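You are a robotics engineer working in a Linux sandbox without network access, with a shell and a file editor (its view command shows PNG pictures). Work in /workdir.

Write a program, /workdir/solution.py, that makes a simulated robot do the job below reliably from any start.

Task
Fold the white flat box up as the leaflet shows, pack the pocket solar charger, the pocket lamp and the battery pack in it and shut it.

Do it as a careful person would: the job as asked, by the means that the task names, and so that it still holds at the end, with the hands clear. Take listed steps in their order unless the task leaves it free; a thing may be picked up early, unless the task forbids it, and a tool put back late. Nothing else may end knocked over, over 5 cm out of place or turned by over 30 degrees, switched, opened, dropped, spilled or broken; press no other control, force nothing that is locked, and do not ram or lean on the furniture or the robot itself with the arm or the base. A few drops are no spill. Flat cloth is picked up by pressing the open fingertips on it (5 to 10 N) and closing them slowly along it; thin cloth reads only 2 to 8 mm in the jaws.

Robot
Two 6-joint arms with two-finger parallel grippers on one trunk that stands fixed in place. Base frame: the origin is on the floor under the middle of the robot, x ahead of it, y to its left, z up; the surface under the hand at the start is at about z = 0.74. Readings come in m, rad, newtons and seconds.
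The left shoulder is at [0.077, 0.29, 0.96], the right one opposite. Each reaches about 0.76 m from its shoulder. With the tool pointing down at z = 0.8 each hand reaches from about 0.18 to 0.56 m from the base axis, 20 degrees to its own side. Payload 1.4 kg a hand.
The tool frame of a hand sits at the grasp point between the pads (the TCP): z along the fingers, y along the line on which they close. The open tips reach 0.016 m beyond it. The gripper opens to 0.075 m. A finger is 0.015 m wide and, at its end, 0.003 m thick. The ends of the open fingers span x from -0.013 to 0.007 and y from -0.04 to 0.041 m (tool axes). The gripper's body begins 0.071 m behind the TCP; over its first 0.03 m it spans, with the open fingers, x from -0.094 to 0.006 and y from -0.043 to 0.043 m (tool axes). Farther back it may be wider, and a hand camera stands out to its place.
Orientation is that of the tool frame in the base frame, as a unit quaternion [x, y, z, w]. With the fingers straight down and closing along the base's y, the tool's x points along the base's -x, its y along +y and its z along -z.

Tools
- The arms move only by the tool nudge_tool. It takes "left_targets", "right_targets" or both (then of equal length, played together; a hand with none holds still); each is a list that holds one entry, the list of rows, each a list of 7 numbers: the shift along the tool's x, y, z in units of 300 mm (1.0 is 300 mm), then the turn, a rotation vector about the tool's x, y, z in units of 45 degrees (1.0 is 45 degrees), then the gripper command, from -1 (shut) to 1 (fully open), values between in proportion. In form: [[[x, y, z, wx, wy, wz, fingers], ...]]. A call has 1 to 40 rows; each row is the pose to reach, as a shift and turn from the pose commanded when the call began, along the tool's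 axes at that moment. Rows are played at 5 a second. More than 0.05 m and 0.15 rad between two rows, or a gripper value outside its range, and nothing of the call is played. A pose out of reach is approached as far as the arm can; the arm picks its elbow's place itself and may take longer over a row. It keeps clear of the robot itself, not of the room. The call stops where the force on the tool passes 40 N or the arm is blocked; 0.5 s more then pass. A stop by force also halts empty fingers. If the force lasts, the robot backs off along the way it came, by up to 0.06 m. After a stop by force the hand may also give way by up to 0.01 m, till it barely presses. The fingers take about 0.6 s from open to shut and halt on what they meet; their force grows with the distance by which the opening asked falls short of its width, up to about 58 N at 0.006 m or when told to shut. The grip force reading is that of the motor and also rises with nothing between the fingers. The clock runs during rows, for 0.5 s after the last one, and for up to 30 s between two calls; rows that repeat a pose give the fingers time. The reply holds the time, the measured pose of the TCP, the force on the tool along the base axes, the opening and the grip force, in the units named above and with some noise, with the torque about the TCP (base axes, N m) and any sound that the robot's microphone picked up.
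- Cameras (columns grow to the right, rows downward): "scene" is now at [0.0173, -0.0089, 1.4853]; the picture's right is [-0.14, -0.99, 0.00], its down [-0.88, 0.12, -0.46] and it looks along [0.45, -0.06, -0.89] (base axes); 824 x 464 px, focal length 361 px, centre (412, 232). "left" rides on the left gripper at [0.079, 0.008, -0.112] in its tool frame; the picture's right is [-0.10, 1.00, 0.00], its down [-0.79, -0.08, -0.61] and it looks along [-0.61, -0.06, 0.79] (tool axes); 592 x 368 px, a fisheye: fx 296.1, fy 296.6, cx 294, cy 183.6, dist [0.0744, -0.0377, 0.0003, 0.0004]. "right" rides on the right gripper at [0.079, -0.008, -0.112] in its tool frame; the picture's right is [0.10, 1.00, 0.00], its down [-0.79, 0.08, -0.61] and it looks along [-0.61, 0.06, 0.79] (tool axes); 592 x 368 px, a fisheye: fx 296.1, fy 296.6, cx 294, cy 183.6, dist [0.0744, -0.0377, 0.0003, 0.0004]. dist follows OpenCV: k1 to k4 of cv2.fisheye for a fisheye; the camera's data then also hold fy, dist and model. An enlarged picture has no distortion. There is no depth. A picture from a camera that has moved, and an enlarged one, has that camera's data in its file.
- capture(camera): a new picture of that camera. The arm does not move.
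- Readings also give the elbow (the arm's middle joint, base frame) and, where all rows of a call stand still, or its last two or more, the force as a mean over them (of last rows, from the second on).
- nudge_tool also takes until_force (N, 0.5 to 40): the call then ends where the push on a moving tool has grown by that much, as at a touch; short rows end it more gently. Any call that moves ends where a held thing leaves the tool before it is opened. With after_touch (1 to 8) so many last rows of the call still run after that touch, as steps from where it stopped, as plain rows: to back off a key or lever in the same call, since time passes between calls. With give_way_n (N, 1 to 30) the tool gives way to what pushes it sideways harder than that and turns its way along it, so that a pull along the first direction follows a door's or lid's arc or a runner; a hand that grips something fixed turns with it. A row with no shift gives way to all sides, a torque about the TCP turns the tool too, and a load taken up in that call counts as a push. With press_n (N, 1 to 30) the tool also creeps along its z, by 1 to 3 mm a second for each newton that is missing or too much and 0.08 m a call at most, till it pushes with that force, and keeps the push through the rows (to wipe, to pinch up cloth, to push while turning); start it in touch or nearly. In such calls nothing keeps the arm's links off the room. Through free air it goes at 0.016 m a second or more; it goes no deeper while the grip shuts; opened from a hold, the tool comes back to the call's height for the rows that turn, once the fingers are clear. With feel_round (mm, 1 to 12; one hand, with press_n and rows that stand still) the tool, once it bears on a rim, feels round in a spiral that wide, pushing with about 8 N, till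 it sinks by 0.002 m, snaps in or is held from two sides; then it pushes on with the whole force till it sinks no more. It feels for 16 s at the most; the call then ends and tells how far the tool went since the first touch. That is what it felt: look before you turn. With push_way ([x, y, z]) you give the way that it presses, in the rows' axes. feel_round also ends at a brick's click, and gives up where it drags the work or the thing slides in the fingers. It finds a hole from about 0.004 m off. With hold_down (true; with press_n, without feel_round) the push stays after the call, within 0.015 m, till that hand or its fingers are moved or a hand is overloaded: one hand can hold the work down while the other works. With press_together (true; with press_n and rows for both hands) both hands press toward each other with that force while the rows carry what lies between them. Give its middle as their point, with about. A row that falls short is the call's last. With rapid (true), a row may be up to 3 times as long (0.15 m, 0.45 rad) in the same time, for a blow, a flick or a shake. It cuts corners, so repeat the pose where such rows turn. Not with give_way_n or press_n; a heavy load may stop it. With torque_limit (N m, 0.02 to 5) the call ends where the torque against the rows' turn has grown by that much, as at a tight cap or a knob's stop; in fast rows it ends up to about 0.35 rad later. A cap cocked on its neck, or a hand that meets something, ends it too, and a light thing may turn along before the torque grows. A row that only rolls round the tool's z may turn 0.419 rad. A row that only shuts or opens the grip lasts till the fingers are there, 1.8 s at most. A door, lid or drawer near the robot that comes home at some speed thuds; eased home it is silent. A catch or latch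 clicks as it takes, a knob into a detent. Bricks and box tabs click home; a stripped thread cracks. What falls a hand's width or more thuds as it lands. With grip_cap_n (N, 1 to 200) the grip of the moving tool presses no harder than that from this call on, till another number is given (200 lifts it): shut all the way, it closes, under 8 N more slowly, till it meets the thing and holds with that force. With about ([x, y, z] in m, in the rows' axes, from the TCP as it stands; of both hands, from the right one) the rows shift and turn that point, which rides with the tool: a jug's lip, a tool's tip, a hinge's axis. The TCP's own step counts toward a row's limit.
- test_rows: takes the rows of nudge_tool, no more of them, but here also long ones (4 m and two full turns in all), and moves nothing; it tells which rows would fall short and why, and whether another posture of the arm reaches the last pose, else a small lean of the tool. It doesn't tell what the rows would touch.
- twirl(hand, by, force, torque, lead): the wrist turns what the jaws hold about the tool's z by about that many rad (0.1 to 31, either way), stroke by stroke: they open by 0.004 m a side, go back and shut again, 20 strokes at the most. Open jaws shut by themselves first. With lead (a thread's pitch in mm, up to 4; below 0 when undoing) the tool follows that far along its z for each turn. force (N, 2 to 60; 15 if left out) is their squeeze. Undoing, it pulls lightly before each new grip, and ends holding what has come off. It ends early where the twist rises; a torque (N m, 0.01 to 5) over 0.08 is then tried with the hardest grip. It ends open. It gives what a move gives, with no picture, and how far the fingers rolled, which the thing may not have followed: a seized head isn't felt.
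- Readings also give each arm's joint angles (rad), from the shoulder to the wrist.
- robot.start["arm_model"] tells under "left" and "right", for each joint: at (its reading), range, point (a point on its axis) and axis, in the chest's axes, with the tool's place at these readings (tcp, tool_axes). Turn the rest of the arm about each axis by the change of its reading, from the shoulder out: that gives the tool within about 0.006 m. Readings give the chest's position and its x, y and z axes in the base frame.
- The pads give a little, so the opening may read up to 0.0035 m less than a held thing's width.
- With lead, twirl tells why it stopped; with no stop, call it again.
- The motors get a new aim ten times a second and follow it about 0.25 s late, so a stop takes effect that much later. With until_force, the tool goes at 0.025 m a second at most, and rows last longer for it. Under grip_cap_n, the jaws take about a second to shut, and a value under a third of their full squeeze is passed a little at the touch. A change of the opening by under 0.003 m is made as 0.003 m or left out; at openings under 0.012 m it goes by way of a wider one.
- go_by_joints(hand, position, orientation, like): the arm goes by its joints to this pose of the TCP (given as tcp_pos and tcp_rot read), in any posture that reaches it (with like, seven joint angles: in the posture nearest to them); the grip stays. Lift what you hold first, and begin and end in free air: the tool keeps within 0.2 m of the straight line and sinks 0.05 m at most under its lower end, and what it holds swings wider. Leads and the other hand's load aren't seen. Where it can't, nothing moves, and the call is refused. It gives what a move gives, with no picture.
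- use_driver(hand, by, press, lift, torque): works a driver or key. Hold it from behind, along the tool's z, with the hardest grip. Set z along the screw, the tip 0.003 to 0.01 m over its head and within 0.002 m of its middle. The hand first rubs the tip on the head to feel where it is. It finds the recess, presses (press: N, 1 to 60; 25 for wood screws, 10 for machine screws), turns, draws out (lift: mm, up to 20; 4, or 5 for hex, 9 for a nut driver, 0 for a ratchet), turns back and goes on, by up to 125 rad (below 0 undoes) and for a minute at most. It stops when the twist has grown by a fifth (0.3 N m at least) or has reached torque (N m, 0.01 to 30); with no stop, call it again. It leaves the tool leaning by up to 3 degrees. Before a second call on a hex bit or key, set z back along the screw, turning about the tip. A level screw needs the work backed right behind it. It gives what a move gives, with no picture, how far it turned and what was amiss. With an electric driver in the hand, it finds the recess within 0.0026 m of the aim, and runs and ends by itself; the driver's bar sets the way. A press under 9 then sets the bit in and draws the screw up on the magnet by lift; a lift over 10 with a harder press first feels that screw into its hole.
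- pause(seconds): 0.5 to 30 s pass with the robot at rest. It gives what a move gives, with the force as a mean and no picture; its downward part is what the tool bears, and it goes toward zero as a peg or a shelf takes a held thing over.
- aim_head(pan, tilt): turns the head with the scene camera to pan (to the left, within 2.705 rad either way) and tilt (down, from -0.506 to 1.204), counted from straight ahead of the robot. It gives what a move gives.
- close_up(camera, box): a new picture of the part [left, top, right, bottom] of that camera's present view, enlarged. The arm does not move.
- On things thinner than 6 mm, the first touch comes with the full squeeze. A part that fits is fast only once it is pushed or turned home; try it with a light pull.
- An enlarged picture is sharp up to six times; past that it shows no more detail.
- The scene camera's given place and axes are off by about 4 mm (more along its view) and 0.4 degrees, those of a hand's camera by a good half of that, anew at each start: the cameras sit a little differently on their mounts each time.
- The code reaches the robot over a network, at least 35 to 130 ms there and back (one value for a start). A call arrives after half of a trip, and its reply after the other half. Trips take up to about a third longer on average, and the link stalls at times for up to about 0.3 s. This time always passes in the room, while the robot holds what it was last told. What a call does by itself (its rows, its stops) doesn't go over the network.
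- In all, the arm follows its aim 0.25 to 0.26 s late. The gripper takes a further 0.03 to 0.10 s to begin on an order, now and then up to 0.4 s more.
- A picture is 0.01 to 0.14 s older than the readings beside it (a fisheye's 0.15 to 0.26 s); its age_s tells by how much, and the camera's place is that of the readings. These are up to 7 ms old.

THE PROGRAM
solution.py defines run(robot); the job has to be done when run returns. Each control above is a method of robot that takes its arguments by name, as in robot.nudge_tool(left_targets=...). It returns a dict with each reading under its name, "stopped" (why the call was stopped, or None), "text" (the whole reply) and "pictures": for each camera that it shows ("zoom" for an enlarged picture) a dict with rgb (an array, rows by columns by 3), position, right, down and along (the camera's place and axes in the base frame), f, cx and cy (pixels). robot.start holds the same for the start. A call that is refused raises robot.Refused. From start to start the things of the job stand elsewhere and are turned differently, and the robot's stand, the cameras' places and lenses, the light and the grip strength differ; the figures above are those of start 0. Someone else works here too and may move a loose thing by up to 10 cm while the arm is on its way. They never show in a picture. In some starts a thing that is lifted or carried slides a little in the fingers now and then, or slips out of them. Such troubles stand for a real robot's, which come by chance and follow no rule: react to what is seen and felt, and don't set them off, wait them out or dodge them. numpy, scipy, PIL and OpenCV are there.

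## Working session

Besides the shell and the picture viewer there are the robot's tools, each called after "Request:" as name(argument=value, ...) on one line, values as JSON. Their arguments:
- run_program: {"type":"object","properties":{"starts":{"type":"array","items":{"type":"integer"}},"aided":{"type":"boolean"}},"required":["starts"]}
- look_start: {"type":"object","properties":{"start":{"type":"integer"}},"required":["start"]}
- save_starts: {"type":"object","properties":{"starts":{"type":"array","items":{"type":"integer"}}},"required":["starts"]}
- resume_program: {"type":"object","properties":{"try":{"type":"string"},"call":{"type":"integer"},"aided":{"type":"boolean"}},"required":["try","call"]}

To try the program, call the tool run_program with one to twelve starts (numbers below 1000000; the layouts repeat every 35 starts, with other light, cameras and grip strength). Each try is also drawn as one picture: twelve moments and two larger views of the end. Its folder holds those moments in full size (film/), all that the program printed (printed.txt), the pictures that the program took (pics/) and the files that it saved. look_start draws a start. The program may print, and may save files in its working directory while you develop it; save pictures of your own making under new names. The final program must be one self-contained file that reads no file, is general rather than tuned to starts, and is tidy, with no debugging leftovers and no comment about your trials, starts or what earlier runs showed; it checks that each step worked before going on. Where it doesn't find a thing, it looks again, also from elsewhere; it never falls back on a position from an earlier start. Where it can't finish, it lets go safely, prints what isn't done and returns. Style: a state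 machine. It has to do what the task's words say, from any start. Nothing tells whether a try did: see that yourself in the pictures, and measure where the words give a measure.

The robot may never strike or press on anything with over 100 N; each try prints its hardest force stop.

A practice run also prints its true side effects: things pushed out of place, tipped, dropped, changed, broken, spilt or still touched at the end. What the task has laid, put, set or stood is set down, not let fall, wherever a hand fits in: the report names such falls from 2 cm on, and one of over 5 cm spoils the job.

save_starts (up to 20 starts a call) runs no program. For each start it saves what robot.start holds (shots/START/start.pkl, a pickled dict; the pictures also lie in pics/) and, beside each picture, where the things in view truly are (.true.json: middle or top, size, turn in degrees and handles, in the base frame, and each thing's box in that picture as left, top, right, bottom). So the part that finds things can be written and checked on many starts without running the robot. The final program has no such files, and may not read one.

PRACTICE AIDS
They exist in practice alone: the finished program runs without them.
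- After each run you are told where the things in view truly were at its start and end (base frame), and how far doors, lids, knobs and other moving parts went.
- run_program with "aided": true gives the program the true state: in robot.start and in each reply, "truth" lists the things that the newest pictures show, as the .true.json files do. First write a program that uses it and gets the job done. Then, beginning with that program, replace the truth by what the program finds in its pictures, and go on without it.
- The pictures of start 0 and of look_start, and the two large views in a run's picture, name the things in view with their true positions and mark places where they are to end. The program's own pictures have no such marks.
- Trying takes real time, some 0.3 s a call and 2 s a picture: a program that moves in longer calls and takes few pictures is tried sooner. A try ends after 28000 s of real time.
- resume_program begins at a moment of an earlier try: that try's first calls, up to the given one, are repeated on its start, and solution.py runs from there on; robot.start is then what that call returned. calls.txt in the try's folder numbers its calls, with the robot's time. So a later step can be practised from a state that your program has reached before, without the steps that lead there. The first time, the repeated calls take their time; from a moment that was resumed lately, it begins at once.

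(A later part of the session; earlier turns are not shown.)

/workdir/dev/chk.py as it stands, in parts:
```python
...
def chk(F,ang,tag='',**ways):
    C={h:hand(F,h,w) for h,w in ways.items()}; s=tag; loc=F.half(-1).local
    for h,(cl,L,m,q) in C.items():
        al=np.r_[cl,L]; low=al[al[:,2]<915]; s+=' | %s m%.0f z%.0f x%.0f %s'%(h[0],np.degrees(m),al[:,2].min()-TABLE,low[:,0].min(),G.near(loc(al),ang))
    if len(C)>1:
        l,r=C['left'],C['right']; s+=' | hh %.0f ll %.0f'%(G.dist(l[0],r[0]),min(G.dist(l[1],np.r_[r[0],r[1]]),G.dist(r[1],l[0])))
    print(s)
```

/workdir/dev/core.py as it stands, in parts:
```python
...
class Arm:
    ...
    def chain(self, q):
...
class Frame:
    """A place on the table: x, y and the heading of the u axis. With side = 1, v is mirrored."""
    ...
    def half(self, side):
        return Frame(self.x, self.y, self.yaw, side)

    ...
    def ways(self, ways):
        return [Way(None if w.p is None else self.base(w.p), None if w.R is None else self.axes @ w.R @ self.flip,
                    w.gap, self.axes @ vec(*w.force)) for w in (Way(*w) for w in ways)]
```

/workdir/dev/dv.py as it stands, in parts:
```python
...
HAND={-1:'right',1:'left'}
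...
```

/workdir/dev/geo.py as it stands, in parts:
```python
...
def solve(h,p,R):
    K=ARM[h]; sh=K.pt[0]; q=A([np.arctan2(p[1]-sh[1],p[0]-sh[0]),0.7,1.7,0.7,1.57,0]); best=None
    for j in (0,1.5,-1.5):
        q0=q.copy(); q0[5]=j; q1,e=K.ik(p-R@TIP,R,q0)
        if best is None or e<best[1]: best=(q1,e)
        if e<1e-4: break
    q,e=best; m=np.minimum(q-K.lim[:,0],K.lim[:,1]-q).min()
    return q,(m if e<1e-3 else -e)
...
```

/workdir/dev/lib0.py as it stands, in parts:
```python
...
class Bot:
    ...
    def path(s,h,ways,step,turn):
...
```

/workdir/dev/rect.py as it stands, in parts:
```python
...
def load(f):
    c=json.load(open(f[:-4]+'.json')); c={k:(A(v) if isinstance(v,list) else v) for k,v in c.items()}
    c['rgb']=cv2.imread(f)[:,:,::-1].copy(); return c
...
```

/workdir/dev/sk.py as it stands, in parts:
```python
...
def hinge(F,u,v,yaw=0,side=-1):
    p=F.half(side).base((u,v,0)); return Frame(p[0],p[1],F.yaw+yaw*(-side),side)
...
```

```bash
cd /workdir; cat dev/sk.py; cat dev/e35.py
```

```text
from dv import *
def press(b,h,at,R,force,side=-1):
    p=vec(*at); b.go(h,[(p+vec(0,0,75),R,0),(p+vec(0,0,10),)],side); b.go(h,[(p,),(p,None,None,force)],side,step=4)
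def leave(b,h,rise=75):
    p=b.arms[h].aim.p; b.move(**{h:[Way(p),Way(p+vec(0,0,rise))]})
def park(b,h):
    b.move(**{h:[Way(vec(330,230 if h=='left' else -260,TABLE+130),DOWN)]})
def side(b,s,push=13,top=16):
    h=HAND[s]; k=h[0]+'s'; go=lambda w,**kw:b.go(h,w,s,**kw); R=rx(5)@DOWN
    go([((0,-152,100),R,0),((0,-152,10),)])
    go([((0,-152,-1),R,0,(0,0,-2)),((0,-143,-1),R,0,(0,1,-3)),((0,-141,-1),R,0,(0,5,-4)),((0,-139,-1),R,0,(0,push,-3))],step=4)
    lift=lambda z:((0,-92-np.sqrt(45**2-z*z),z),R,0,(0,push,2))
    go([lift(z) for z in (2,5,9,13,17)]); b.rep(h,'lift',k); z=17
    for i in range(4):
        m=b.arms[h].tip()[2]-TABLE
        if m>21: break
        z+=1+0.3*(25-m); go([lift(z)]); b.rep(h,'lift',k)
    R=rx(40)@DOWN
    go([(),((0,-160,25),),((0,-155,8),R)]); b.rep(h,'off',k)
    go([((0,-152,0),R,0,(0,0,-1)),((0,-135,0),R,0,(0,2,-1)),((0,-125,18),R,0,(0,3,3))],step=6)
    def arc(a,f=4,r=33):
        n=vec(0,sind(a),cosd(a)); return (vec(0,-96.5-r*cosd(a),1.5+r*sind(a))-n*3.5,R,0,n*f)
    go([arc(a) for a in (60,75,90,105,120,135)]+[arc(150,8),arc(150,top),arc(150,top)],step=12); b.rep(h,'over',k,h[0]+'fe'); b.wait(6)
    go([arc(x,0) for x in (150,120,90)]+[((0,-130,35),),((0,-130,90),)],step=25); b.rep(h,'off',k,h[0]+'fe')
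def ear(b,s,e,top=142,r=38,z=27,tilt=18):
    h=HAND[s]; k=h[0]+'s'; ke=h[0]+('fe' if e<0 else 'be'); go=lambda w,**kw:b.go(h,w,s,**kw)
    def at(a,w,z=z,yaw=None):
        f=lambda a:vec(e*cosd(a),sind(a),0); d=f(a if yaw is None else yaw)
        return (vec(e*53.2,-99,z)+r*f(a),tool(d*sind(tilt)-vec(0,0,cosd(tilt)),-d),w)
    y0=38 if e<0 else 0
    if e<0: go([at(0,50,90,90)])
    go([at(0,55,90,y0),at(0,55,z,y0)]); go([at(5,35,z,y0),at(15,22,z,max(y0,15)),at(38,6)]+[at(x,6) for x in np.linspace(50,top,8)]); b.rep(h,top,k,ke)
    b.wait(5)
    go([at(top,9)]+[at(x,9) for x in np.linspace(top,95,4)]+[at(90,26),at(90,26),at(90,26,90)],step=25); b.rep(h,'off',k,ke)
def shift(b,h,name,to,width):
    t=b.truth[name]; p=vec(*t['centre'])*1000; yaw=wrap(2*(t['yaw']+90))/2; R=rz(yaw)@DOWN; p[2]=TABLE+4
    q=vec(to[0],to[1],TABLE+5); S=rz(to[2])@DOWN; up=vec(0,0,50)
    b.move(**{h:[Way(p+up*2,R,width+22),Way(p+up/2)]}); b.move(**{h:[Way(p),Way(),Way(gap=width-5),Way(),Way(),Way()]},step=10); print('grip',b.arms[h].width)
    b.move(**{h:[Way(p+up),Way(q+up,S),Way(q+up/4)]}); b.move(**{h:[Way(q),Way(),Way(gap=width+16),Way(),Way()]},step=6); b.move(**{h:[Way(q+2*up)]})
def carry(b,h,to,side,tilt=28,u=10,lift=0):
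    R=ry(-tilt)@DOWN; F=b.box; p=(u,-97,24)
    b.go(h,[((u,-100,90),R,30),((u,-100,24),),(p,None,0),(),(),()],side); n=int(max(abs(wrap(to[2]-F.yaw))/7,np.hypot(to[0]-F.x,to[1]-F.y)/12,2)); W=[]
    for t in np.arange(1,n+1)/n:
        G=Frame(F.x+t*(to[0]-F.x),F.y+t*(to[1]-F.y),F.yaw+t*wrap(to[2]-F.yaw),side); W+=G.ways([(p,R)])
    b.move(**{h:W+G.ways([(),(),(None,None,30),(),(),((u,-100,90),)])}); park(b,h); b.box=Frame(*to); b.look(); b.find(); print('carried',b.box.x,b.box.y,b.box.yaw,b.ang())
def hinge(F,u,v,yaw=0,side=-1):
    p=F.half(side).base((u,v,0)); return Frame(p[0],p[1],F.yaw+yaw*(-side),side)
def tr(b,h,H,K,off=0):
    p=H.local(b.arms[h].tip())-off; F=b.arms[h].push@H.axes; print('[%.0f,%.0f F%.0f,%.0f %s]'%(p[1],p[2],F[1],F[2],b.ang(*K).replace(K[0]+' ','')),end=''); return p
def lift(b,h,H,L,P,K,tilt=0,to=33,G=22):
    R=rx(8)@ry(-tilt)@DOWN; off=R[:,1]*G/2
    go=lambda ws,**kw:b.move(**{h:H.ways([(vec(0,v,z)+off,R,G,(0,*f)) for v,z,f in ws])},**kw)
    go([(-L-12,100,(0,0)),(-L-12,10,(0,0))])
    go([(-L-10,-1,(0,-2)),(-L,-1,(1,-3)),(-L+2,-1,(5,-4)),(-L+5,-1,(P,-3))],step=4); z0=tr(b,h,H,K,off)[2]; a=0; z=0
    for i in range(14):
        z+=L/11; go([(5-L*cosd(a),z,(P*np.interp(a,(16,35),(1,.6)),P*.18))]); p=tr(b,h,H,K,off); a=np.degrees(np.arcsin(np.clip((p[2]-z0)/L,-1,1)))
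        if a>to or p[1]>20-L*cosd(a): break
    z=p[2]; go([(p[1]-3,z,(0,0)),(-L-14,z,(0,0)),(-L-14,max(z,45)+5,(0,0))]); tr(b,h,H,K,off); print()
def follow(b,h,H,ways,f,K,limit=14):
    f=vec(*f)
    for p,R in ways:
        b.move(**{h:H.ways([(p,R,0,f)])},step=8); f=f+(p-tr(b,h,H,K))*vec(0,.15,.3); f*=min(1,limit/np.linalg.norm(f))
    return f
def bend(b,h,H,L,F,K,top=18,amax=160,tilt=0,hold=6,lean=25):
    go=lambda w,**kw:b.move(**{h:H.ways(w)},**kw); R=lambda lean:rx(lean)@ry(-tilt)@DOWN
    go([((0,-L-14,45),R(lean),0),((0,-L-12,8),)])
    go([((0,-L-6,0),None,0,(0,0,-1)),((0,-L+4,0),None,0,(0,.5*F,-1))],step=6); tr(b,h,H,K); r=.66*L
    def arc(a): return (vec(0,-r*cosd(a)-3.5*sind(a),1.5+r*sind(a)-2*cosd(a)*(a<90)),R(np.interp(a,(55,90),(lean,15))))
    f=follow(b,h,H,[(vec(0,-L*cosd(a)+5.5,L*sind(a)-12),R(lean)) for a in (25,36,47)]+[arc(a) for a in (60,75,90,105,120,135,148)],(0,F,0),K)
    p=arc(amax)[0]; go([(p,None,0,vec(0,f[1]*.6,f[2]))]); go([(p,None,0,(0,f[1]*.5,-top))]*2,step=8); tr(b,h,H,K); b.wait(hold)
    go([(p,)]+[arc(x) for x in (120,90)]+[((0,-30,35),),((0,-30,90),)],step=25); tr(b,h,H,K); print()
def tipover(b,h,o,H,p,R,K,tilt=0,to=45,roll=1):
    """p,R: pinch of the other hand in the hinge frame"""
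    b.move(**{h:H.ways([((0,-20,90),rx(15)@ry(-tilt)@DOWN,0),((0,-20,12),)])}); b.move(**{h:H.ways([((0,-20,3),),((0,-20,3),None,None,(0,0,-18))])},step=6)
    go=lambda w,**kw:b.move(**{o:H.ways(w)},**kw); p=vec(*p); up=vec(0,0,65); c=vec(0,0,1.5)
    go([(p+up,R,34),(),(p,),(None,None,0),(),(),()])
    at=lambda a:(c+rx(a)@(p-c),rx(a*roll)@R,0,rx(a)@vec(0,0,min(a/8,1.5)))
    go([at(a) for a in np.linspace(0,to,7)[1:]],step=15); b.wait(2); b.rep(o,'tipped',*K)
    go([at(a) for a in np.linspace(to,0,7)[1:]]+[(),(None,None,34),(),(),(p+up,)],step=20); leave(b,h,45); b.rep(o,'back',*K)
def squeeze(b,s,top=151,hold=4):
    h=HAND[s]; k=h[0]+'be'; go=lambda w,**kw:b.go(h,w,s,**kw)
    def at(a,z=26,clear=0):
        n=vec(sind(a),-cosd(a),0); inner=vec(53.2,-96.5,z)+36*vec(cosd(a),sind(a),0)+n*(2+clear); outer=vec(22+clear,-99-clear*2,z); d=inner-outer
        return ((inner+outer)/2,rz(np.degrees(np.arctan2(-d[0],d[1])))@DOWN,np.linalg.norm(d))
    go([at(62,90,5),(),at(62,26,5)]); go([at(a) for a in (75,90,105,120,135,150,top)]+[(),()]); b.rep(h,'sq w%.0f'%b.arms[h].width,k,h[0]+'s'); b.wait(hold)
    go([at(a,26,3) for a in (135,110,90,75)]+[(),at(75,90,3)]); b.rep(h,'off',k,h[0]+'s')
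def hold(b,h,H,v,force=(0,-4,-20),z0=45,tilt=0):
    b.move(**{h:H.ways([((0,v,95),rx(-25)@ry(-tilt)@DOWN,0),((0,v,z0),)])}); b.move(**{h:H.ways([((0,v,3),),((0,v,3),None,None,force)])},step=6)
import sys; sys.path.insert(0,'/workdir/dev')
from sk import *
def f(b):
    b.find()
    for s in (-1,1):
        h=HAND[s]; o=HAND[-s]; H=hinge(b.box,165,-92,0,s); K=(h[0]+'w','lid','bw','wt')
        tipover(b,h,o,H,(-218,142,26),rx(-20)@rz(-90)@DOWN,K,tilt=10); b.find(); H=hinge(b.box,165,-92,0,s)
        hold(b,o,hinge(b.box,140,-92,0,s),110,tilt=12,z0=12); bend(b,h,H,36.7,3.5,K[:1],tilt=10,amax=158,top=6)
        if s<0: squeeze(b,s)
        leave(b,o,100); b.go(o,[((100,130,130),)],s); b.go(h,[((100,-130,130),DOWN)],s)
    park(b,'left'); park(b,'right'); b.look(); b.find(); print(b.ang()); b.ck('wings')
    carry(b,'left',(350,20,-80),1,tilt=22); b.ck('B2'); K=('fl','lid','bw','wt')
    H=hinge(b.box,204.6,0,90)
    tipover(b,'right','left',H,(97,180,24),rz(-90)@ry(-40)@DOWN,K,roll=.5); b.find(); H=hinge(b.box,204.6,0,90)
    b.move(left=H.ways([((0,75,95),rx(-30)@DOWN,0),((0,68,12),)])); b.move(left=H.ways([((0,68,3),),((0,68,3),None,None,(0,-2,-22))]),step=6)
    bend(b,'right',H,36.9,4.5,K[:1],top=22,amax=170,hold=15); leave(b,'left'); park(b,'left'); park(b,'right'); b.look(); b.wait(10); print(b.ang()); b.ck('flap')
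run=exp(f,'044_start63:wings')
```

```bash
cd /workdir; cat dev/dv.py; cat dev/geo.py; cat dev/model0.py; cat dev/chk.py
```

```text
import sys,os,pickle; sys.path.insert(0,'/workdir/dev')
from core import *
np.set_printoptions(precision=1,suppress=True,linewidth=200)
SHORT={'right side':'rs','left side':'ls','right front ear':'rfe','left front ear':'lfe','right back ear':'rbe','left back ear':'lbe','front wall':'fw','wall top':'wt','inner wall':'iw','back wall':'bw','lid':'lid','right lid wing':'rw','left lid wing':'lw','lid flap':'fl'}
CAL={'left':vec(0.2,0.3,0.5,3.7,-0.4,-2.0, 19.7,2.2,-4.2, 0.8,-0.8,0),'right':vec(0.2,-0.1,0.5,0,0.9,-0.1, 3.6,1.4,-3.3, -0.1,-0.4,0)}
HAND={-1:'right',1:'left'}
class Dev(Body):
    def __init__(s,robot):
        Body.__init__(s,robot); s.n=0; s.truth={}; s.note(robot.start); s.scene={k:v for k,v in robot.start['pictures']['scene'].items() if k!='rgb'}
        for h,a in s.arms.items():
            c=CAL[h]; a.errors[:12]=np.r_[np.radians(c[:6]),c[6:9],np.radians(c[9:])]; a.restart()
        s.find()
    def note(s,r):
        for t in r.get('truth') or []: s.truth[t['name'].replace('white flat box ','')]=t
    def call(s,name,**kw):
        r=Body.call(s,name,**kw); s.n+=1; s.note(r)
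        if r.get('stopped'): print(' STOP',s.n,r['stopped'][:90])
        for l in r['text'].split('\n'):
            if any(k in l.lower() for k in('click','sound','thud')): print(' TEXT',l[:200])
        return r
    def find(s):
        t=s.truth['white flat box']; s.box=Frame(t['centre'][0]*1000,t['centre'][1]*1000,t['yaw']+90)
    def ang(s,*keys):
        a={SHORT[k]:t['now'] for k,t in s.truth.items() if k in SHORT}
        return ' '.join('%s %.0f'%(k,a[k]) for k in (keys or a) if k in a)
    def rep(s,h,tag='',*keys):
        t=s.truth['white flat box']; f=lambda v:'(%.0f %.0f %.0f)'%tuple(v); d=s.box.local(vec(*t['centre'])*1000); dy=wrap(t['yaw']+90-s.box.yaw)
        mvd='' if abs(d[:2]).max()<1.5 and not t['tilt'] and abs(dy)<0.6 else 'box %s %.0f %s'%(f(d),dy,t['tilt'])
        print(tag,f(s.box.local(s.arms[h].tip())),'F',f(s.arms[h].push@s.box.axes),s.ang(*keys),mvd)
    def go(s,h,ways,side=-1,step=45): s.move(step=step,**{h:s.box.half(side).ways(ways)})
    def look(s,half=170,at=(20,0,20)):
        c=s.scene; d=s.box.base(at)/1000-c['position']; z=d@c['along']; u=c['cx']+c['f']*(d@c['right'])/z; v=c['cy']+c['f']*(d@c['down'])/z
        hh=c['f']*half/1000/z; hw=hh*824/464; u=np.clip(u,hw,824-hw); v=np.clip(v,hh,464-hh)
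        return s.call('close_up',camera='scene',box=[int(u-hw),int(v-hh),int(u+hw),int(v+hh)])
    def ck(s,name):
        os.makedirs('ck',exist_ok=True); pickle.dump({k:v for k,v in s.__dict__.items() if k!='robot'},open('ck/%s.pkl'%name,'wb')); print('CK',name,'call',s.n)
def exp(f,ck=None):
    def run(robot):
        if ck: b=Dev.__new__(Dev); b.__dict__.update(pickle.load(open('/workdir/runs/%s.pkl'%ck.replace(':','/ck/'),'rb'))); b.robot=robot
        else: b=Dev(robot)
        try: f(b)
        except Trouble as e: print('TROUBLE at call',b.n,e); b.look()
    return run
def tool(z,x):
    z=unit(z); x=unit(vec(*x)-z*(z@vec(*x))); return np.c_[x,np.cross(z,x),z]
import sys; sys.path.insert(0,'/workdir/dev')
from bot2 import *
from rect import load,project
from scipy.spatial import ConvexHull,cKDTree
import itertools,functools
def boxp(x,y,z): return A(list(itertools.product(x,y,z)),float)
def cyl(c0,c1,r,n=12):
    c0,c1=A(c0,float),A(c1,float); d=unit(c1-c0); a=unit(np.cross(d,[0.3,0.9,0.1])); b=np.cross(d,a)
    return A([c+r*(a*np.cos(t)+b*np.sin(t)) for c in (c0,c1) for t in np.arange(n)*2*np.pi/n])
def pieces(w):
    # tip frame, mm
    P=[]
    for s in (1,-1):
        y=lambda t:(s*w/2,s*(w/2+t))
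        P.append(np.r_[boxp((-5,6),y(2.5),(0,)),boxp((-29,6.5),y(7),(-26,))])
        P.append(np.r_[boxp((-29,6.5),y(7),(-26,)),boxp((-93,6.5),y(26),(-68,))])
        P.append(boxp((-93,6.5),y(33),(-68,-86)))
    P+= [boxp((-94,6),(-43,43),(-87,-103)),cyl((-44.5,0,-100),(-44.5,0,-168),31),boxp((74,96),(-11,11),(-125,-147)),boxp((-20,80),(-5,5),(-131,-141))]
    return P
def surf(V,ds=3.):
    H=ConvexHull(V); out=[]
    for t in H.simplices:
        a,b,c=V[t]; n=int(max(np.linalg.norm(b-a),np.linalg.norm(c-a),np.linalg.norm(c-b))/ds)+1
        i,j=np.mgrid[:n+1,:n+1]; m=i+j<=n; out.append(a+np.outer(i[m]/n,b-a)+np.outer(j[m]/n,c-a))
    P=np.concatenate(out); return P[np.unique(np.round(P/ds),axis=0,return_index=True)[1]]
@functools.lru_cache(99)
def cloud(w): return np.concatenate([surf(V) for V in pieces(w)])
ST=pickle.load(open('/workdir/shots/28/start.pkl','rb'))
ARM={h:Arm(ST,h) for h in ('left','right')}
for K in ARM.values(): K.dq*=0; K.bt*=0; K.bR=np.eye(3)
def solve(h,p,R):
    K=ARM[h]; sh=K.pt[0]; q=A([np.arctan2(p[1]-sh[1],p[0]-sh[0]),0.7,1.7,0.7,1.57,0]); best=None
    for j in (0,1.5,-1.5):
        q0=q.copy(); q0[5]=j; q1,e=K.ik(p-R@TIP,R,q0)
        if best is None or e<best[1]: best=(q1,e)
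        if e<1e-4: break
    q,e=best; m=np.minimum(q-K.lim[:,0],K.lim[:,1]-q).min()
    return q,(m if e<1e-3 else -e)
def links(h,q):
    _,_,P,X=ARM[h].chain(q); P=P*1000
    return [cyl(P[4]-X[4]*25,P[4]+X[4]*75,30),cyl(P[3]-X[3]*35,P[3]+X[3]*35,32),cyl(P[2],P[3],32),cyl(P[3],P[4],28),cyl(P[2]-X[2]*45,P[2]+X[2]*45,60)]
def frames(ang):
    T={}
    for n,(par,pv,ax,poly) in PANELS.items():
        if par is None: T[n]=(np.eye(3),np.zeros(3)); continue
        a=ang.get(SHORT[n],ang.get(SHORT[n][1:],0)); Q=rotv(A([*ax,0])*np.radians(a)); c=A([*pv,1.5]); R,t=T[par]; T[n]=(R@Q,t+R@(c-Q@c))
    return T
@functools.lru_cache(99)
def pcloud(n):
    poly=A(PANELS[n][3],np.float32); lo,hi=poly.min(0),poly.max(0)
    g=[(u,v,z) for u in np.linspace(lo[0],hi[0],int((hi[0]-lo[0])/2.5)+2) for v in np.linspace(lo[1],hi[1],int((hi[1]-lo[1])/2.5)+2) if cv2.pointPolygonTest(poly,(float(u),float(v)),True)>-0.1 for z in (0,3)]
    return A(g)
def bcloud(ang,skip=()):
    T=frames(ang); return {SHORT.get(n,n):pcloud(n)@T[n][0].T+T[n][1] for n in PANELS if SHORT.get(n,n) not in skip}
def dist(a,b): return cKDTree(a).query(b,distance_upper_bound=80)[0].min()
class Place:
    def __init__(s,x,y,yaw): s.C=A([x,y,0.74]); s.R=rz(yaw)
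    def hand(s,h,way):
        # cloud in the box frame, joint margin
        p,R,g=way[:3]; w=round((g+1)*37.5); q,m=solve(h,s.C+s.R@A(p,float)/1000,s.R@R)
        L=np.concatenate([surf(V,8) for V in links(h,q)]); L=(L-s.C*1000)@s.R
        return np.r_[cloud(w)@R.T+A(p,float),L],m,q
def near(cl,ang,skip=(),lim=12):
    t=cKDTree(cl); out={}
    for n,P in bcloud(ang,skip).items():
        d=t.query(P,distance_upper_bound=lim)[0].min()
        if d<lim: out[n]=round(float(d))
    return out
if __name__=='__main__':
    L=pickle.load(open('runs/023_start63/log.pkl','rb')); ims=[]
    for f,i in (('049',8),('054',11)):
        c=load('runs/023_start63/pics/%s_zoom.png'%f); im=c['rgb'].copy(); d=L[i]
        for h in ARM:
            q=A(d[h+'_joint angles'])[IDX]; K=Arm(ST,h); p,R=K.true(q); p=p+R@TIP; p0=ARM[h].chain(q)[0]+R@TIP
            for V in [V@R.T/1000+p for V in pieces(d[h+'_grip_width']*1000)]+[V/1000+p-p0 for V in links(h,q)]:
                cv2.polylines(im,[cv2.convexHull(project(c,V).astype(np.int32))],True,(0,255,0),1)
        ims.append(im)
    cv2.imwrite('pics/a.png',np.concatenate(ims,1)[:,:,::-1])
from lib0 import *
from rect import load,project
TH=0.003
def mirror(h): return h+[(u,-v) for u,v in h[::-1]]
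def flipv(p): return [(u,-v) for u,v in p[::-1]]
SIDE=[(-53.5,96.5),(-53.5,141.5),(53.5,141.5),(53.5,96.5)]
FEAR=[(-53.2,100.2),(-110.8,100.2),(-110.8,129.5),(-91.5,139.5),(-53.2,139.5)]
BEAR=[(53.2,139.5),(85.5,139.5),(105,129.5),(105,100.2),(53.2,100.2)]
WING=[(108,92),(109.5,99),(113.8,106),(122.5,114.2),(133.2,121.1),(148.2,128.7),(183,128.7),(197.5,92)]
# name: parent, pivot, axis, outline
PANELS={
 'floor':(None,(0,0),(0,0),mirror([(-56.5,96.5),(56.5,96.5)])),
 'left side':('floor',(0,96.5),(1,0),SIDE),
 'right side':('floor',(0,-96.5),(-1,0),flipv(SIDE)),
 'left front ear':('left side',(-53.2,120),(0,1),FEAR),
 'right front ear':('right side',(-53.2,-120),(0,1),flipv(FEAR)),
 'left back ear':('left side',(53.2,120),(0,-1),BEAR),
 'right back ear':('right side',(53.2,-120),(0,-1),flipv(BEAR)),
 'front wall':('floor',(-56.5,0),(0,1),mirror([(-101.5,97.8),(-61.5,97.8),(-56.5,96.5)])),
 'wall top':('front wall',(-101.5,0),(0,1),mirror([(-108.4,93.2),(-101.5,93.2)])),
 'inner wall':('wall top',(-108.4,0),(0,1),mirror([(-150.3,35.5),(-153.3,37.8),(-153.3,68.6),(-150.3,71),(-150.3,90.5),(-108.4,93.2)])),
 'back wall':('floor',(56.5,0),(0,-1),mirror([(56.5,96.1),(101.5,96.1)])),
 'lid':('back wall',(101.5,0),(0,-1),mirror([(101.5,92),(204.6,92)])),
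 'left lid wing':('lid',(153,92),(1,0),WING),
 'right lid wing':('lid',(153,-92),(-1,0),flipv(WING)),
 'lid flap':('lid',(204.6,0),(0,-1),mirror([(204.6,87),(241.5,75.2)])),
}
SLOTS=[[(-51.5,34.8),(-46.8,34.8),(-46.8,71.4),(-51.5,71.4)]]; SLOTS.append(flipv(SLOTS[0]))
def flatmask(S,us,vs):
    m=np.zeros((len(us),len(vs)),np.uint8)
    f=lambda p:np.round(A([[(v/1000-vs[0])/S,(u/1000-us[0])/S] for u,v in p])*16).astype(np.int32)
    for n,p in PANELS.items(): cv2.fillPoly(m,[f(p[3])],1,shift=4)
    for p in SLOTS: cv2.fillPoly(m,[f(p)],0,shift=4)
    return m
def outline(ds=4):
    S=0.0002; us=np.arange(-0.17,0.26,S); vs=np.arange(-0.16,0.16,S); m=flatmask(S,us,vs)
    P=[];N=[]
    for poly in [p[3] for p in PANELS.values()]+SLOTS:
        poly=A(poly,float)
        for a,b in zip(poly,np.roll(poly,-1,0)):
            L=np.linalg.norm(b-a); n=int(L/ds)
            if L<5.5: continue
            t=(b-a)/L; nn=A([t[1],-t[0]])
            for k in range(n):
                p=a+(b-a)*(k+0.5)/n
                g=lambda q:m[int(round((q[0]/1000-us[0])/S)),int(round((q[1]/1000-vs[0])/S))]
                for sg in (1,-1):
                    if g(p-sg*nn*1) and not any(g(p+sg*nn*d) for d in (0.8,2,3,4.2)): P.append(p); N.append(sg*nn)
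    P=A(P)/1000; return np.c_[P,np.full(len(P),TH)],np.c_[A(N),np.zeros(len(N))]
OP,ON=outline()
def moved(c,x):
    d=dict(c); R=rotv(x[3:]); d['position']=c['position']+x[:3]
    for k in ('right','down','along'): d[k]=R@c[k]
    return d
def camR(c): return np.c_[c['right'],c['down'],c['along']]
def bil(g,uv): 
    uv=(uv-0.5).astype(np.float32); return cv2.remap(g,uv[...,0],uv[...,1],cv2.INTER_LINEAR,borderMode=cv2.BORDER_REPLICATE)
def edges(g,uv,nrm,rng,thr,mask=None):
    ts=np.arange(-rng-2,rng+2.01,0.5); pr=bil(g,uv[:,None]+nrm[:,None]*ts[None,:,None])
    d=pr[:,:-4]-pr[:,4:]; d=d*(pr[:,:-4]>thr*0.9); tt=ts[2:-2]
    k=np.argmax(d*(1-0.3*(tt/rng)**2),1); k=np.clip(k,1,len(tt)-2); i=np.arange(len(k))
    a,b,c=d[i,k-1],d[i,k],d[i,k+1]; off=tt[k]+0.5*np.clip(0.5*(a-c)/np.minimum(a-2*b+c,-1e-3),-1,1)
    H,W=g.shape; q=uv+nrm*off[:,None]
    ok=(b>thr*0.15)&(q[:,0]>3)&(q[:,0]<W-3)&(q[:,1]>3)&(q[:,1]<H-3)
    if mask is not None: ok&=bil(mask,q)<0.5
    return off,ok
def fitcam(c,C,Rb,x0=None,rngs=(30,22,15,10,6,4,2.5,2),mask=None,prior=(0.03,0.15)):
    g=cv2.GaussianBlur(c['rgb'].min(2).astype(np.float32),(0,0),0.6); thr=0.6*np.percentile(g,97)
    x=np.zeros(6) if x0 is None else x0.copy()
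    N=ON@Rb.T; T=np.cross(N,[0,0,1]); P0=C+OP@Rb.T
    for rng in rngs:
        cc=moved(c,x); P=P0.copy(); P[:,2]-=TH*0.6*(((cc['position']-P0)*N).sum(1)>0)
        uv=project(cc,P); t=project(cc,P+T*1e-3)-uv; n=np.c_[t[:,1],-t[:,0]]; n/=np.linalg.norm(n,axis=1)[:,None]
        n*=np.sign(((project(cc,P+N*1e-3)-uv)*n).sum(1))[:,None]
        off,ok=edges(g,uv,n,rng,thr,mask)
        J=np.stack([((project(moved(c,x+e*1e-5),P)-uv)*n).sum(1)/1e-5 for e in np.eye(6)],1)
        dx=np.zeros(6); W=np.diag([prior[0]**-2]*3+[prior[1]**-2]*3)
        for it in range(8):
            r=off-J@dx; s=max(rng*0.25*(1 if it>2 else 3),0.4); w=ok/(1+(r/s)**2)**2
            H=J.T@(J*w[:,None])+W; dx=np.linalg.solve(H,J.T@(w*off)-W@x)
        x+=dx
    inl=ok&(abs(r)<1)
    return x,inl.sum(),np.sqrt(np.mean(r[inl]**2)),np.linalg.inv(H)
def draw(c,C,Rb):
    im=c['rgb'].copy()
    for u,v in project(c,C+OP@Rb.T): cv2.circle(im,(int((u-.5)*8),int((v-.5)*8)),6,(255,0,0),-1,shift=3)
    return im
import sys; sys.path.insert(0,'/workdir/dev')
import geo as G
from dv import *
def hand(F,h,w):
    w=F.ways([w])[0]; q,m=G.solve(h,w.p/1000,w.R); P=G.pieces(round(w.gap)); T=lambda V:V@w.R.T+w.p
    L=np.concatenate([G.surf(V,7) for V in G.links(h,q)+[T(P[7])]])
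    return T(G.cloud(round(w.gap))),L,m,q
def chk(F,ang,tag='',**ways):
    C={h:hand(F,h,w) for h,w in ways.items()}; s=tag; loc=F.half(-1).local
    for h,(cl,L,m,q) in C.items():
        al=np.r_[cl,L]; low=al[al[:,2]<915]; s+=' | %s m%.0f z%.0f x%.0f %s'%(h[0],np.degrees(m),al[:,2].min()-TABLE,low[:,0].min(),G.near(loc(al),ang))
    if len(C)>1:
        l,r=C['left'],C['right']; s+=' | hh %.0f ll %.0f'%(G.dist(l[0],r[0]),min(G.dist(l[1],np.r_[r[0],r[1]]),G.dist(r[1],l[0])))
    print(s)
```

```bash
cd /workdir; cat dev/e36.py; echo ----; cat dev/e19.py; echo ----; cat dev/e24.py; echo ---; cat dev/e25.py; echo ---; cat dev/e26.py; echo ---; cat dev/e29.py; ls pics
```

```text
import sys; sys.path.insert(0,'/workdir/dev')
from sk import *
def f(b):
    b.find(); s=-1; h='right'; H=hinge(b.box,165,-92,0,s); L=36.7
    hold(b,'left',hinge(b.box,140,-92,0,s),110,tilt=12,z0=12)
    for G,P,groups in ((56,11.4,((2,),(5,),(9,))),(56,11.4,((2,5,9),)),(0,11.4,((2,),(5,),(9,))),(0,11.4,((2,5,9),)),(56,11.4,((2,5,9),(14,),(20,),(26,)))):
        R=rx(8)@ry(-10)@DOWN; print('\nG',G,end=' '); F=4.1
        go=lambda ws,**kw:b.move(**{h:H.ways([(vec(0,v,z)+R[:,1]*G/2,R,G,(0,*f)) for v,z,f in ws])},**kw)
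        def rep():
            p=H.local(b.arms[h].tip())-R[:,1]*G/2; F=b.arms[h].push@H.axes; print('[%.0f,%.0f,%.1f F%.0f,%.0f a%.1f]'%(*p,F[1],F[2],b.truth['right lid wing']['now']),end=''); return p
        def up(a):
            C=np.interp(a,(14,40),(P,1.1*F+1.5)); T=F*np.interp(a,(0,12,40),(.2,.6,.55))
            return (3-L*cosd(a),L*sind(a),(C*cosd(a)+T*sind(a),T*cosd(a)-C*sind(a)*.6))
        go([(-L-12,60,(0,0)),(-L-12,10,(0,0))])
        go([(-L-10,-1,(0,-2)),(-L,-1,(1,-3)),(-L+1,-1,(5,-4)),(-L+2,-1,(P,-3))],step=4); rep()
        for g in groups:
            go([up(a) for a in g],step=12); p=rep()
            if p[1]>-20: break
        go([(-L,8,(0,0)),(-L-12,8,(0,0))])
    print()
run=exp(f,'044_start63:wings')
----
import sys; sys.path.insert(0,'/workdir/dev')
from sk import *
def f(b):
    b.move(left=[Way(vec(330,230,870),DOWN)],right=[Way(vec(330,-260,870),DOWN)]); b.look()
    shift(b,'left','pocket solar charger',(300,165,0),48); park(b,'left'); b.look()
    shift(b,'left','pocket lamp',(400,172,0),34); park(b,'left'); b.look()
    for s in (-1,1):
        o=HAND[-s]; press(b,o,(0,10,3),rx(-25)@DOWN,(0,-4,-20),s); side(b,s); leave(b,o)
        if s<0: park(b,o); b.go('right',[((0,-60,90),rx(25)@DOWN)])
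    park(b,'right')
    R=ry(0)@rx(-4)@DOWN
    b.go('left',[((0,99,90),R,40),((0,99,25),),(None,None,0),(),(),()])
    b.go('left',[((10,150,25),)],step=15); b.go('left',[(None,None,40),(),(),((10,150,90),)]); park(b,'left'); b.look(); b.find(); print(b.box.x,b.box.y,b.box.yaw); b.ck('sides')
    for s in (1,-1):
        o=HAND[-s]; press(b,o,(-15,60,3),rx(-15)@DOWN,(0,0,-12),s); ear(b,s,-1); ear(b,s,1,top=140 if s>0 else 135); leave(b,o); park(b,HAND[s]); park(b,o)
    b.look(); print(b.ang()); b.ck('ears')
run=exp(f)
----
import sys; sys.path.insert(0,'/workdir/dev')
from sk import *
W=lambda lean,roll=0:ry(-lean)@rx(roll)@rz(90)@DOWN
def f(b):
    b.find(); h='left'; K=('fw','wt','iw','rfe','rs'); go=lambda w,**kw:b.go(h,w,**kw); v=-8
    b.go('right',[((-59,-64,90),W(0),30),((-59,-64,28),),(None,None,0),(),(),()]); b.go('right',[((-59,-64,54),)],step=10)
    R=W(35); go([((-175,v,100),R,0),((-170,v,10),)]); b.look(); print([(k,b.box.local(vec(*b.truth[k]['centre'])*1000)) for k in ('inner wall','white flat box')],b.ang(*K))
    go([((-165,v,0),R,0,(0,0,-1)),((-140,v,0),R,0,(1,0,-1))],step=8); b.rep(h,'under',*K)
    b.go('right',[((-59,-64,30),),(),(None,None,30),(),(),((-59,-64,90),)],step=12)
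    press(b,'right',(32,-8,3),ry(35)@rx(10)@rz(90)@DOWN,(-4,0,-20)); b.look(); b.rep(h,'held',*K); b.ck('under')
    def arc(a,f=3,r=78,R=W(30)):
        n=vec(sind(a),0,cosd(a)); return (vec(-56.5-r*cosd(a),v,1.5+r*sind(a))-n*4,R,0,n*f)
    go([arc(15,r=80),arc(30),arc(45)],step=12); b.rep(h,'up',*K)
    go([arc(60),arc(75),arc(90)],step=15); b.rep(h,'up',*K); b.look(); b.ck('up')
    go([arc(100,7)],step=8); b.rep(h,'more',*K)
    def top(a,f=8,r=31):
        n=vec(cosd(a),0,-sind(a)); return (vec(-55+r*sind(a),v,50+r*cosd(a))-n*4,W(30-a/8),0,n*f)
    for a in (30,50,70,90,110): go([top(a)],step=8); b.rep(h,a,*K)
    b.look(); b.wait(5); go([((-30,v,80),W(10))]); b.rep(h,'off',*K); b.look(); b.ck('over')
run=exp(f,'032_start63:B')
---
import sys; sys.path.insert(0,'/workdir/dev')
from sk import *
W=lambda lean,roll=0:ry(-lean)@rx(roll)@rz(90)@DOWN
def f(b):
    b.find(); h='left'; K=('fw','wt','iw','rfe','rs'); go=lambda w,**kw:b.go(h,w,**kw); v=-3
    def far(p,lean,gap,F): return (vec(*p)-(gap/2+1.5)*vec(cosd(lean),0,sind(lean)),W(lean),gap,F)
    def top(a,lean,f,r=32,gap=44):
        n=vec(cosd(a),0,-sind(a)); return far(vec(-55+r*sind(a),v,48+r*cosd(a))-n*3,lean,gap,n*f)
    go([top(-10,30,3,gap=g) for g in (10,20,32,44)]); b.rep(h,'open',*K)
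    go([top(a,l,f) for a,l,f in ((10,28,5),(30,26,6),(50,24,7),(70,22,7))],step=8); b.rep(h,70,*K)
    go([top(90,20,7)],step=8); b.rep(h,90,*K)
    go([far((-22,v,35),15,44,(0,0,-7))],step=6); b.rep(h,'z35',*K)
    go([far((-22,v,20),8,44,(0,0,-6))],step=6); b.rep(h,'z20',*K); b.look()
    for g,u,fz in ((36,-26,-5),(26,-34,-4),(16,-42,-2)): go([far((u,v,20),g/8,g,(0,0,fz)),(None,None,None,(0,0,fz))]); b.rep(h,g,*K)
    go([((-53,v,20),W(0),0),(),(),()]); b.rep(h,b.arms[h].width,*K); b.look(); b.wait(2)
    go([(None,None,36),(),()]); b.rep(h,'open',*K); go([((-53,v,90),)]); leave(b,'right'); park(b,h); park(b,'right'); b.look(); print(b.ang()); b.ck('front')
run=exp(f,'033_start63:up')
---
import sys; sys.path.insert(0,'/workdir/dev')
from sk import *
W=lambda lean,roll=0:ry(-lean)@rx(roll)@rz(90)@DOWN
def f(b):
    b.find(); h='left'; K=('fw','wt','iw','rfe','rs'); go=lambda w,**kw:b.go(h,w,**kw); v=-3
    def far(p,lean,gap,F): return (vec(*p)-(gap/2+1.5)*vec(cosd(lean),0,sind(lean)),W(lean),gap,F)
    def top(a,lean,f,r=32,gap=44):
        n=vec(cosd(a),0,-sind(a)); return far(vec(-55+r*sind(a),v,48+r*cosd(a))-n*3,lean,gap,n*f)
    go([top(-10,30,3,gap=g) for g in (10,20,32,44)]); b.rep(h,'open',*K)
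    go([top(a,l,f) for a,l,f in ((10,28,5),(30,26,6),(50,24,7),(70,22,7))],step=8); b.rep(h,70,*K)
    go([top(90,20,7)],step=8); b.rep(h,90,*K)
    go([far((-22,v,35),15,44,(0,0,-7))],step=6); b.rep(h,'z35',*K)
    go([far((-22,v,20),8,44,(0,0,-6))],step=6); b.rep(h,'z20',*K); b.look()
    for g,u,fz in ((36,-26,-5),(26,-34,-4),(18,-40,-2)): go([far((u,v,20),g/8,g,(0,0,fz))])
    b.ck('half')
    def rep(t):
        r=b.call('pause',seconds=2); print(r['left_gripper_force'],end=' '); b.rep(h,'%s w%.1f'%(t,b.arms[h].width),*K)
    go([((-47,v,14),W(0),22),((-47,v,8),W(0),22)]); rep('low')
    for g in (18,14): go([((-58+g/2,v,8),W(0),g)]); rep(g)
    go([((-52,v,8),W(0),0),(),(),()]); rep('shut'); rep('wait'); b.look(70,(-50,50,15))
    go([((-52,v,8),W(10),0)]); rep('back'); go([((-52,v,8),W(-8),0)]); rep('fwd')
    go([((-52,v,8),W(0),0,(0,0,-15))]); rep('down'); b.look(70,(-50,50,15))
    go([(),(None,None,36),(),()]); b.rep(h,'open',*K); go([((-53,v,90),)]); leave(b,'right'); park(b,h); park(b,'right'); b.look(); print(b.ang()); b.ck('front')
run=exp(f,'033_start63:up')
---
import sys; sys.path.insert(0,'/workdir/dev')
from sk import *
def f(b):
    b.find(); h='left'; K=('fw','wt','iw','rfe','rs'); go=lambda w,**kw:b.go(h,w,**kw); v=-3
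    def rep(t):
        r=b.call('pause',seconds=1); b.rep(h,t,*K); return r
    b.wait(20); print(b.ang())
    go([((-50,v,90),DOWN,0)]); go([((-50,v,52),)]); rep('above')
    for F in (5,10,15,20,25,30): go([((-50,v,48),None,None,(F/12,0,-F))],step=4); r=rep(F)
    b.wait(5); go([((-50,v,48),),((-50,v,55),)]); rep('off'); leave(b,h); park(b,h); b.look(); print(b.ang()); b.ck('front')
run=exp(f,'035_start63:front')
a.png
m0.png
m1.png
rect.png
s0.png
s1.png
s2.png
z003.png
z004.png
```

View /workdir/start0/pics/000_scene.png

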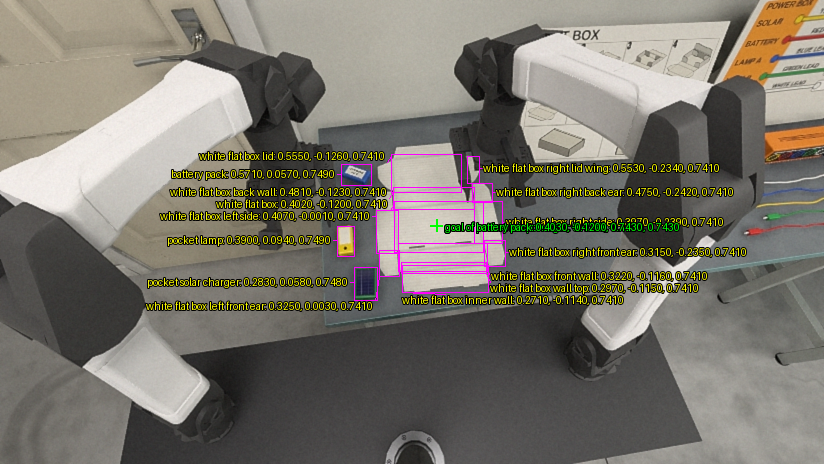

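```bash
cd /workdir; cat > /tmp/t.py <<'E'
import sys; sys.path.insert(0,'/workdir/dev')
from chk import *
from sk import hinge
import pickle
ST=pickle.load(open('/workdir/shots/28/start.pkl','rb'))
for h in HANDS:
    a=Arm(h,ST); print(np.degrees(a.limits).T, np.degrees(a.home)); 
    p,R,P,X=a.chain(np.zeros(6)+[0,0,0,0,np.pi/2,0]); print(p,P,X.round(2),R.round(2),sep='\n'); break
box=Frame(345,-44,0)
for s in (-1,1):
  H=hinge(box,165,-92,0,s); o=HAND[-s]; c=vec(0,0,1.5)
  for nm,p,R in (('a',vec(-218,142,26),rx(-20)@rz(-90)@DOWN),('b',vec(-218,142,26),rx(-20)@rz(90)@DOWN),('c',vec(-218,142,26),rx(-35)@rz(-90)@DOWN),('d',vec(-165,189,26),rx(-22)@DOWN)):
    for a in (0,22,45):
        w=H.ways([(c+rx(a)@(p-c),rx(a)@R,0)])[0]; q,m=G.solve(o,w.p/1000,w.R); print(s,nm,a,w.p,np.degrees(q),round(np.degrees(m)))
E
python3 /tmp/t.py
```

```text
[[-148.  -88.    2.  -88.    2. -118.]
 [ 173.  118.  175.   88.  178.  118.]] [17.4 15.4 88.6 75.6 89.5 17.5]
[  63.9  299.9 1709.6]
[[  59.9  299.9  919.3]
 [  79.9  299.9  960.2]
 [  79.9  299.9 1224.2]
 [  19.8  299.9 1469.3]
 [ -19.6  299.9 1543.3]
 [  19.9  299.9 1578.6]]
[[ 0.  0. -1.]
 [ 0.  1.  0.]
 [ 0.  1. -0.]
 [ 0.  1. -0.]
 [-1.  0. -0.]
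 [ 0. -0. -1.]]
[[ 1.  0. -0.]
 [-0.  1.  0.]
 [ 0. -0.  1.]]
-1 a 0 [292.   6. 766.] [ 49.6  29.3 115.8  19.4  77.2 -38.6] 59
-1 a 22 [292.  -13.5 817.4] [ 57.5  41.8  81.6  58.3  91.1 -32.5] 30
-1 a 45 [292.  -52.9 859.2] [ 63.7  79.7   5.6  88.  100.8 -24.2] -6
-1 b 0 [292.   6. 766.] [ 39.2  25.7 132.    9.4  74.6 118. ] -3
-1 b 22 [292.  -13.5 817.4] [ 49.5  26.8 105.5  49.2  91.3 118. ] -4
-1 b 45 [292.  -52.9 859.2] [ 59.4  51.6  54.6  88.  104.7 118. ] -7
-1 c 0 [292.   6. 766.] [ 44.2  24.4 129.4   0.2  65.7 -40.1] 46
-1 c 22 [292.  -13.5 817.4] [ 53.7  29.9 100.   39.5  82.3 -35.6] 48
-1 c 45 [292.  -52.9 859.2] [ 61.5  58.8  43.2  86.8  94.7 -28.1] 1
-1 d 0 [345.  53. 766.] [ 28.5  35.2 110.3  23.6  70.8  30.4] 64
-1 d 22 [345.   30.1 835. ] [39.4 38.6 82.4 58.9 90.  39.4] 29
-1 d 45 [345.  -19.7 892.5] [ 49.9  70.5  11.2  88.  104.6  52.2] -6
1 a 0 [292. -94. 766.] [ 38.6  19.5 131.2  16.5  74.5 -49.7] 44
1 a 22 [292.  -74.5 817.4] [ 49.9  27.5 105.3  48.8  91.3 -40.1] 39
1 a 45 [292.  -35.1 859.2] [ 58.7  51.6  63.5  86.7 102.7 -28.9] 1
1 b 0 [292. -94. 766.] [ 23.8  19.5 142.   10.1  71.8 115.2] 3
1 b 22 [292.  -74.5 817.4] [ 38.9  15.3 122.   43.9  91.6 118. ] -2
1 b 45 [292.  -35.1 859.2] [ 51.9  32.4  87.2  80.6 105.1 118. ] -5
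1 c 0 [292. -94. 766.] [ 30.6  16.5 140.8   3.1  60.4 -54.1] 34
1 c 22 [292.  -74.5 817.4] [ 44.4  17.5 118.3  35.   80.8 -44.8] 53
1 c 45 [292.  -35.1 859.2] [ 55.7  37.   82.   69.3  95.6 -33.9] 19
1 d 0 [ 345. -141.  766.] [ 15.4  30.7 118.   25.1  68.8  16.6] 57
1 d 22 [ 345.  -118.1  835. ] [28.9 28.2 99.2 52.6 90.  28.9] 35
1 d 45 [345.  -68.3 892.5] [ 42.6  47.8  57.2  88.  106.7  45. ] -1
```

```bash
cd /workdir; cat > /tmp/t.py <<'E'
import sys; sys.path.insert(0,'/workdir/dev')
from chk import *
from sk import hinge
box=Frame(345,-44,0); ang=dict(s=86,fe=88,be=88,fw=90,wt=90,iw=90)
for s in (-1,1):
  H=hinge(box,165,-92,0,s); o=HAND[-s]; c=vec(0,0,1.5)
  for nm,p,R in (('a',vec(-218,130,28),rx(-38)@rz(-90)@DOWN),):
    for a in (0,22,45):
        w=H.ways([(c+rx(a)@(p-c),rx(a*.8)@R,0)])[0]; q,m=G.solve(o,w.p/1000,w.R); print(s,nm,a,w.p,np.degrees(q),round(np.degrees(m)))
    chk(box.half(s),ang,'',**{o:((-53,38,28),R,34)})
box=Frame(350,20,-80); H=hinge(box,204.6,0,90)
for p,R in ((vec(97,180,24),rz(-90)@ry(-40)@DOWN),(vec(97,180,24),rx(-40)@rz(-90)@DOWN),(vec(-97,180,24),rx(-40)@rz(-90)@DOWN),(vec(97,180,24),rx(-40)@rz(90)@DOWN)):
    for a in (0,22,45):
        w=H.ways([(c+rx(a)@(p-c),rx(a*.5)@R,0)])[0]; q,m=G.solve('left',w.p/1000,w.R); print(a,w.p,w.R[:,2].round(2),np.degrees(q),round(np.degrees(m)))
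E
python3 /tmp/t.py
```

```text
-1 a 0 [292.  -6. 768.] [ 44.6  24.9 129.8  -3.4  64.  -38.7] 45
-1 a 22 [292.  -25.4 814.8] [ 52.6  27.1 105.8  30.6  77.8 -35.7] 57
-1 a 45 [292.  -62.8 852.2] [ 59.9  46.2  65.1  67.   89.  -30.1] 21
 | l m45 z24 x242 {}
1 a 0 [292. -82. 768.] [ 31.2  16.9 141.3  -0.2  58.2 -52.5] 34
1 a 22 [292.  -62.6 814.8] [ 42.8  15.3 122.7  27.8  75.2 -45.3] 52
1 a 45 [292.  -25.2 852.2] [ 53.4  29.1  93.4  55.9  88.8 -36.6] 32
 | r m34 z24 x242 {}
0 [449.8  12.6 764. ] [ 0.1 -0.6 -0.8] [ 28.7  42.1 100.6   9.7  59.9 -43.7] 58
22 [453.5  -8.6 829.8] [ 0.1 -0.5 -0.9] [ 34.   42.1  79.2  37.6  69.6 -42.2] 50
45 [461.7 -55.  884.7] [ 0.1 -0.3 -0.9] [ 40.6  79.1   2.   88.   79.  -38.1] 0
0 [449.8  12.6 764. ] [ 0.1 -0.6 -0.8] [ 28.7  42.1 100.6   9.7  59.9 -43.7] 58
22 [453.5  -8.6 829.8] [ 0.1 -0.5 -0.9] [ 34.   42.1  79.2  37.6  69.6 -42.2] 50
45 [461.7 -55.  884.7] [ 0.1 -0.3 -0.9] [ 40.6  79.1   2.   88.   79.  -38.1] 0
0 [258.7 -21.1 764. ] [ 0.1 -0.6 -0.8] [ 52.4  22.6 138.5 -17.7  72.7 -21.9] 36
22 [262.5 -42.3 829.8] [ 0.1 -0.5 -0.9] [ 56.5  18.6 117.2  17.3  78.9 -20.8] 58
45 [270.7 -88.7 884.7] [ 0.1 -0.3 -0.9] [ 61.   32.   81.2  50.2  84.4 -18.2] 38
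0 [449.8  12.6 764. ] [ 0.1 -0.6 -0.8] [ 20.8  45.6 111.3  -0.2  56.5 118. ] -2
22 [453.5  -8.6 829.8] [ 0.1 -0.5 -0.9] [ 26.2  36.6  99.3  26.   67.  118. ] -2
45 [461.7 -55.  884.7] [ 0.1 -0.3 -0.9] [ 33.8  42.4  70.   55.3  77.5 118. ] -4
```

```bash
cd /workdir; sed -e 's/(-218,142,26),rx(-20)@rz(-90)@DOWN,K,tilt=10)/(-218,130,28),rx(-38)@rz(-90)@DOWN,K,tilt=10,roll=.8)/' -e 's/(97,180,24),rz(-90)@ry(-40)@DOWN,K,roll=.5/(-97,195,26),rx(-38)@rz(-90)@DOWN,K,roll=.9/' dev/e35.py > dev/e37.py; cp dev/e37.py solution.py; grep -n tipover solution.py
```

```text
7:        tipover(b,h,o,H,(-218,130,28),rx(-38)@rz(-90)@DOWN,K,tilt=10,roll=.8); b.find(); H=hinge(b.box,165,-92,0,s)
14:    tipover(b,'right','left',H,(-97,195,26),rx(-38)@rz(-90)@DOWN,K,roll=.9); b.find(); H=hinge(b.box,204.6,0,90)
```

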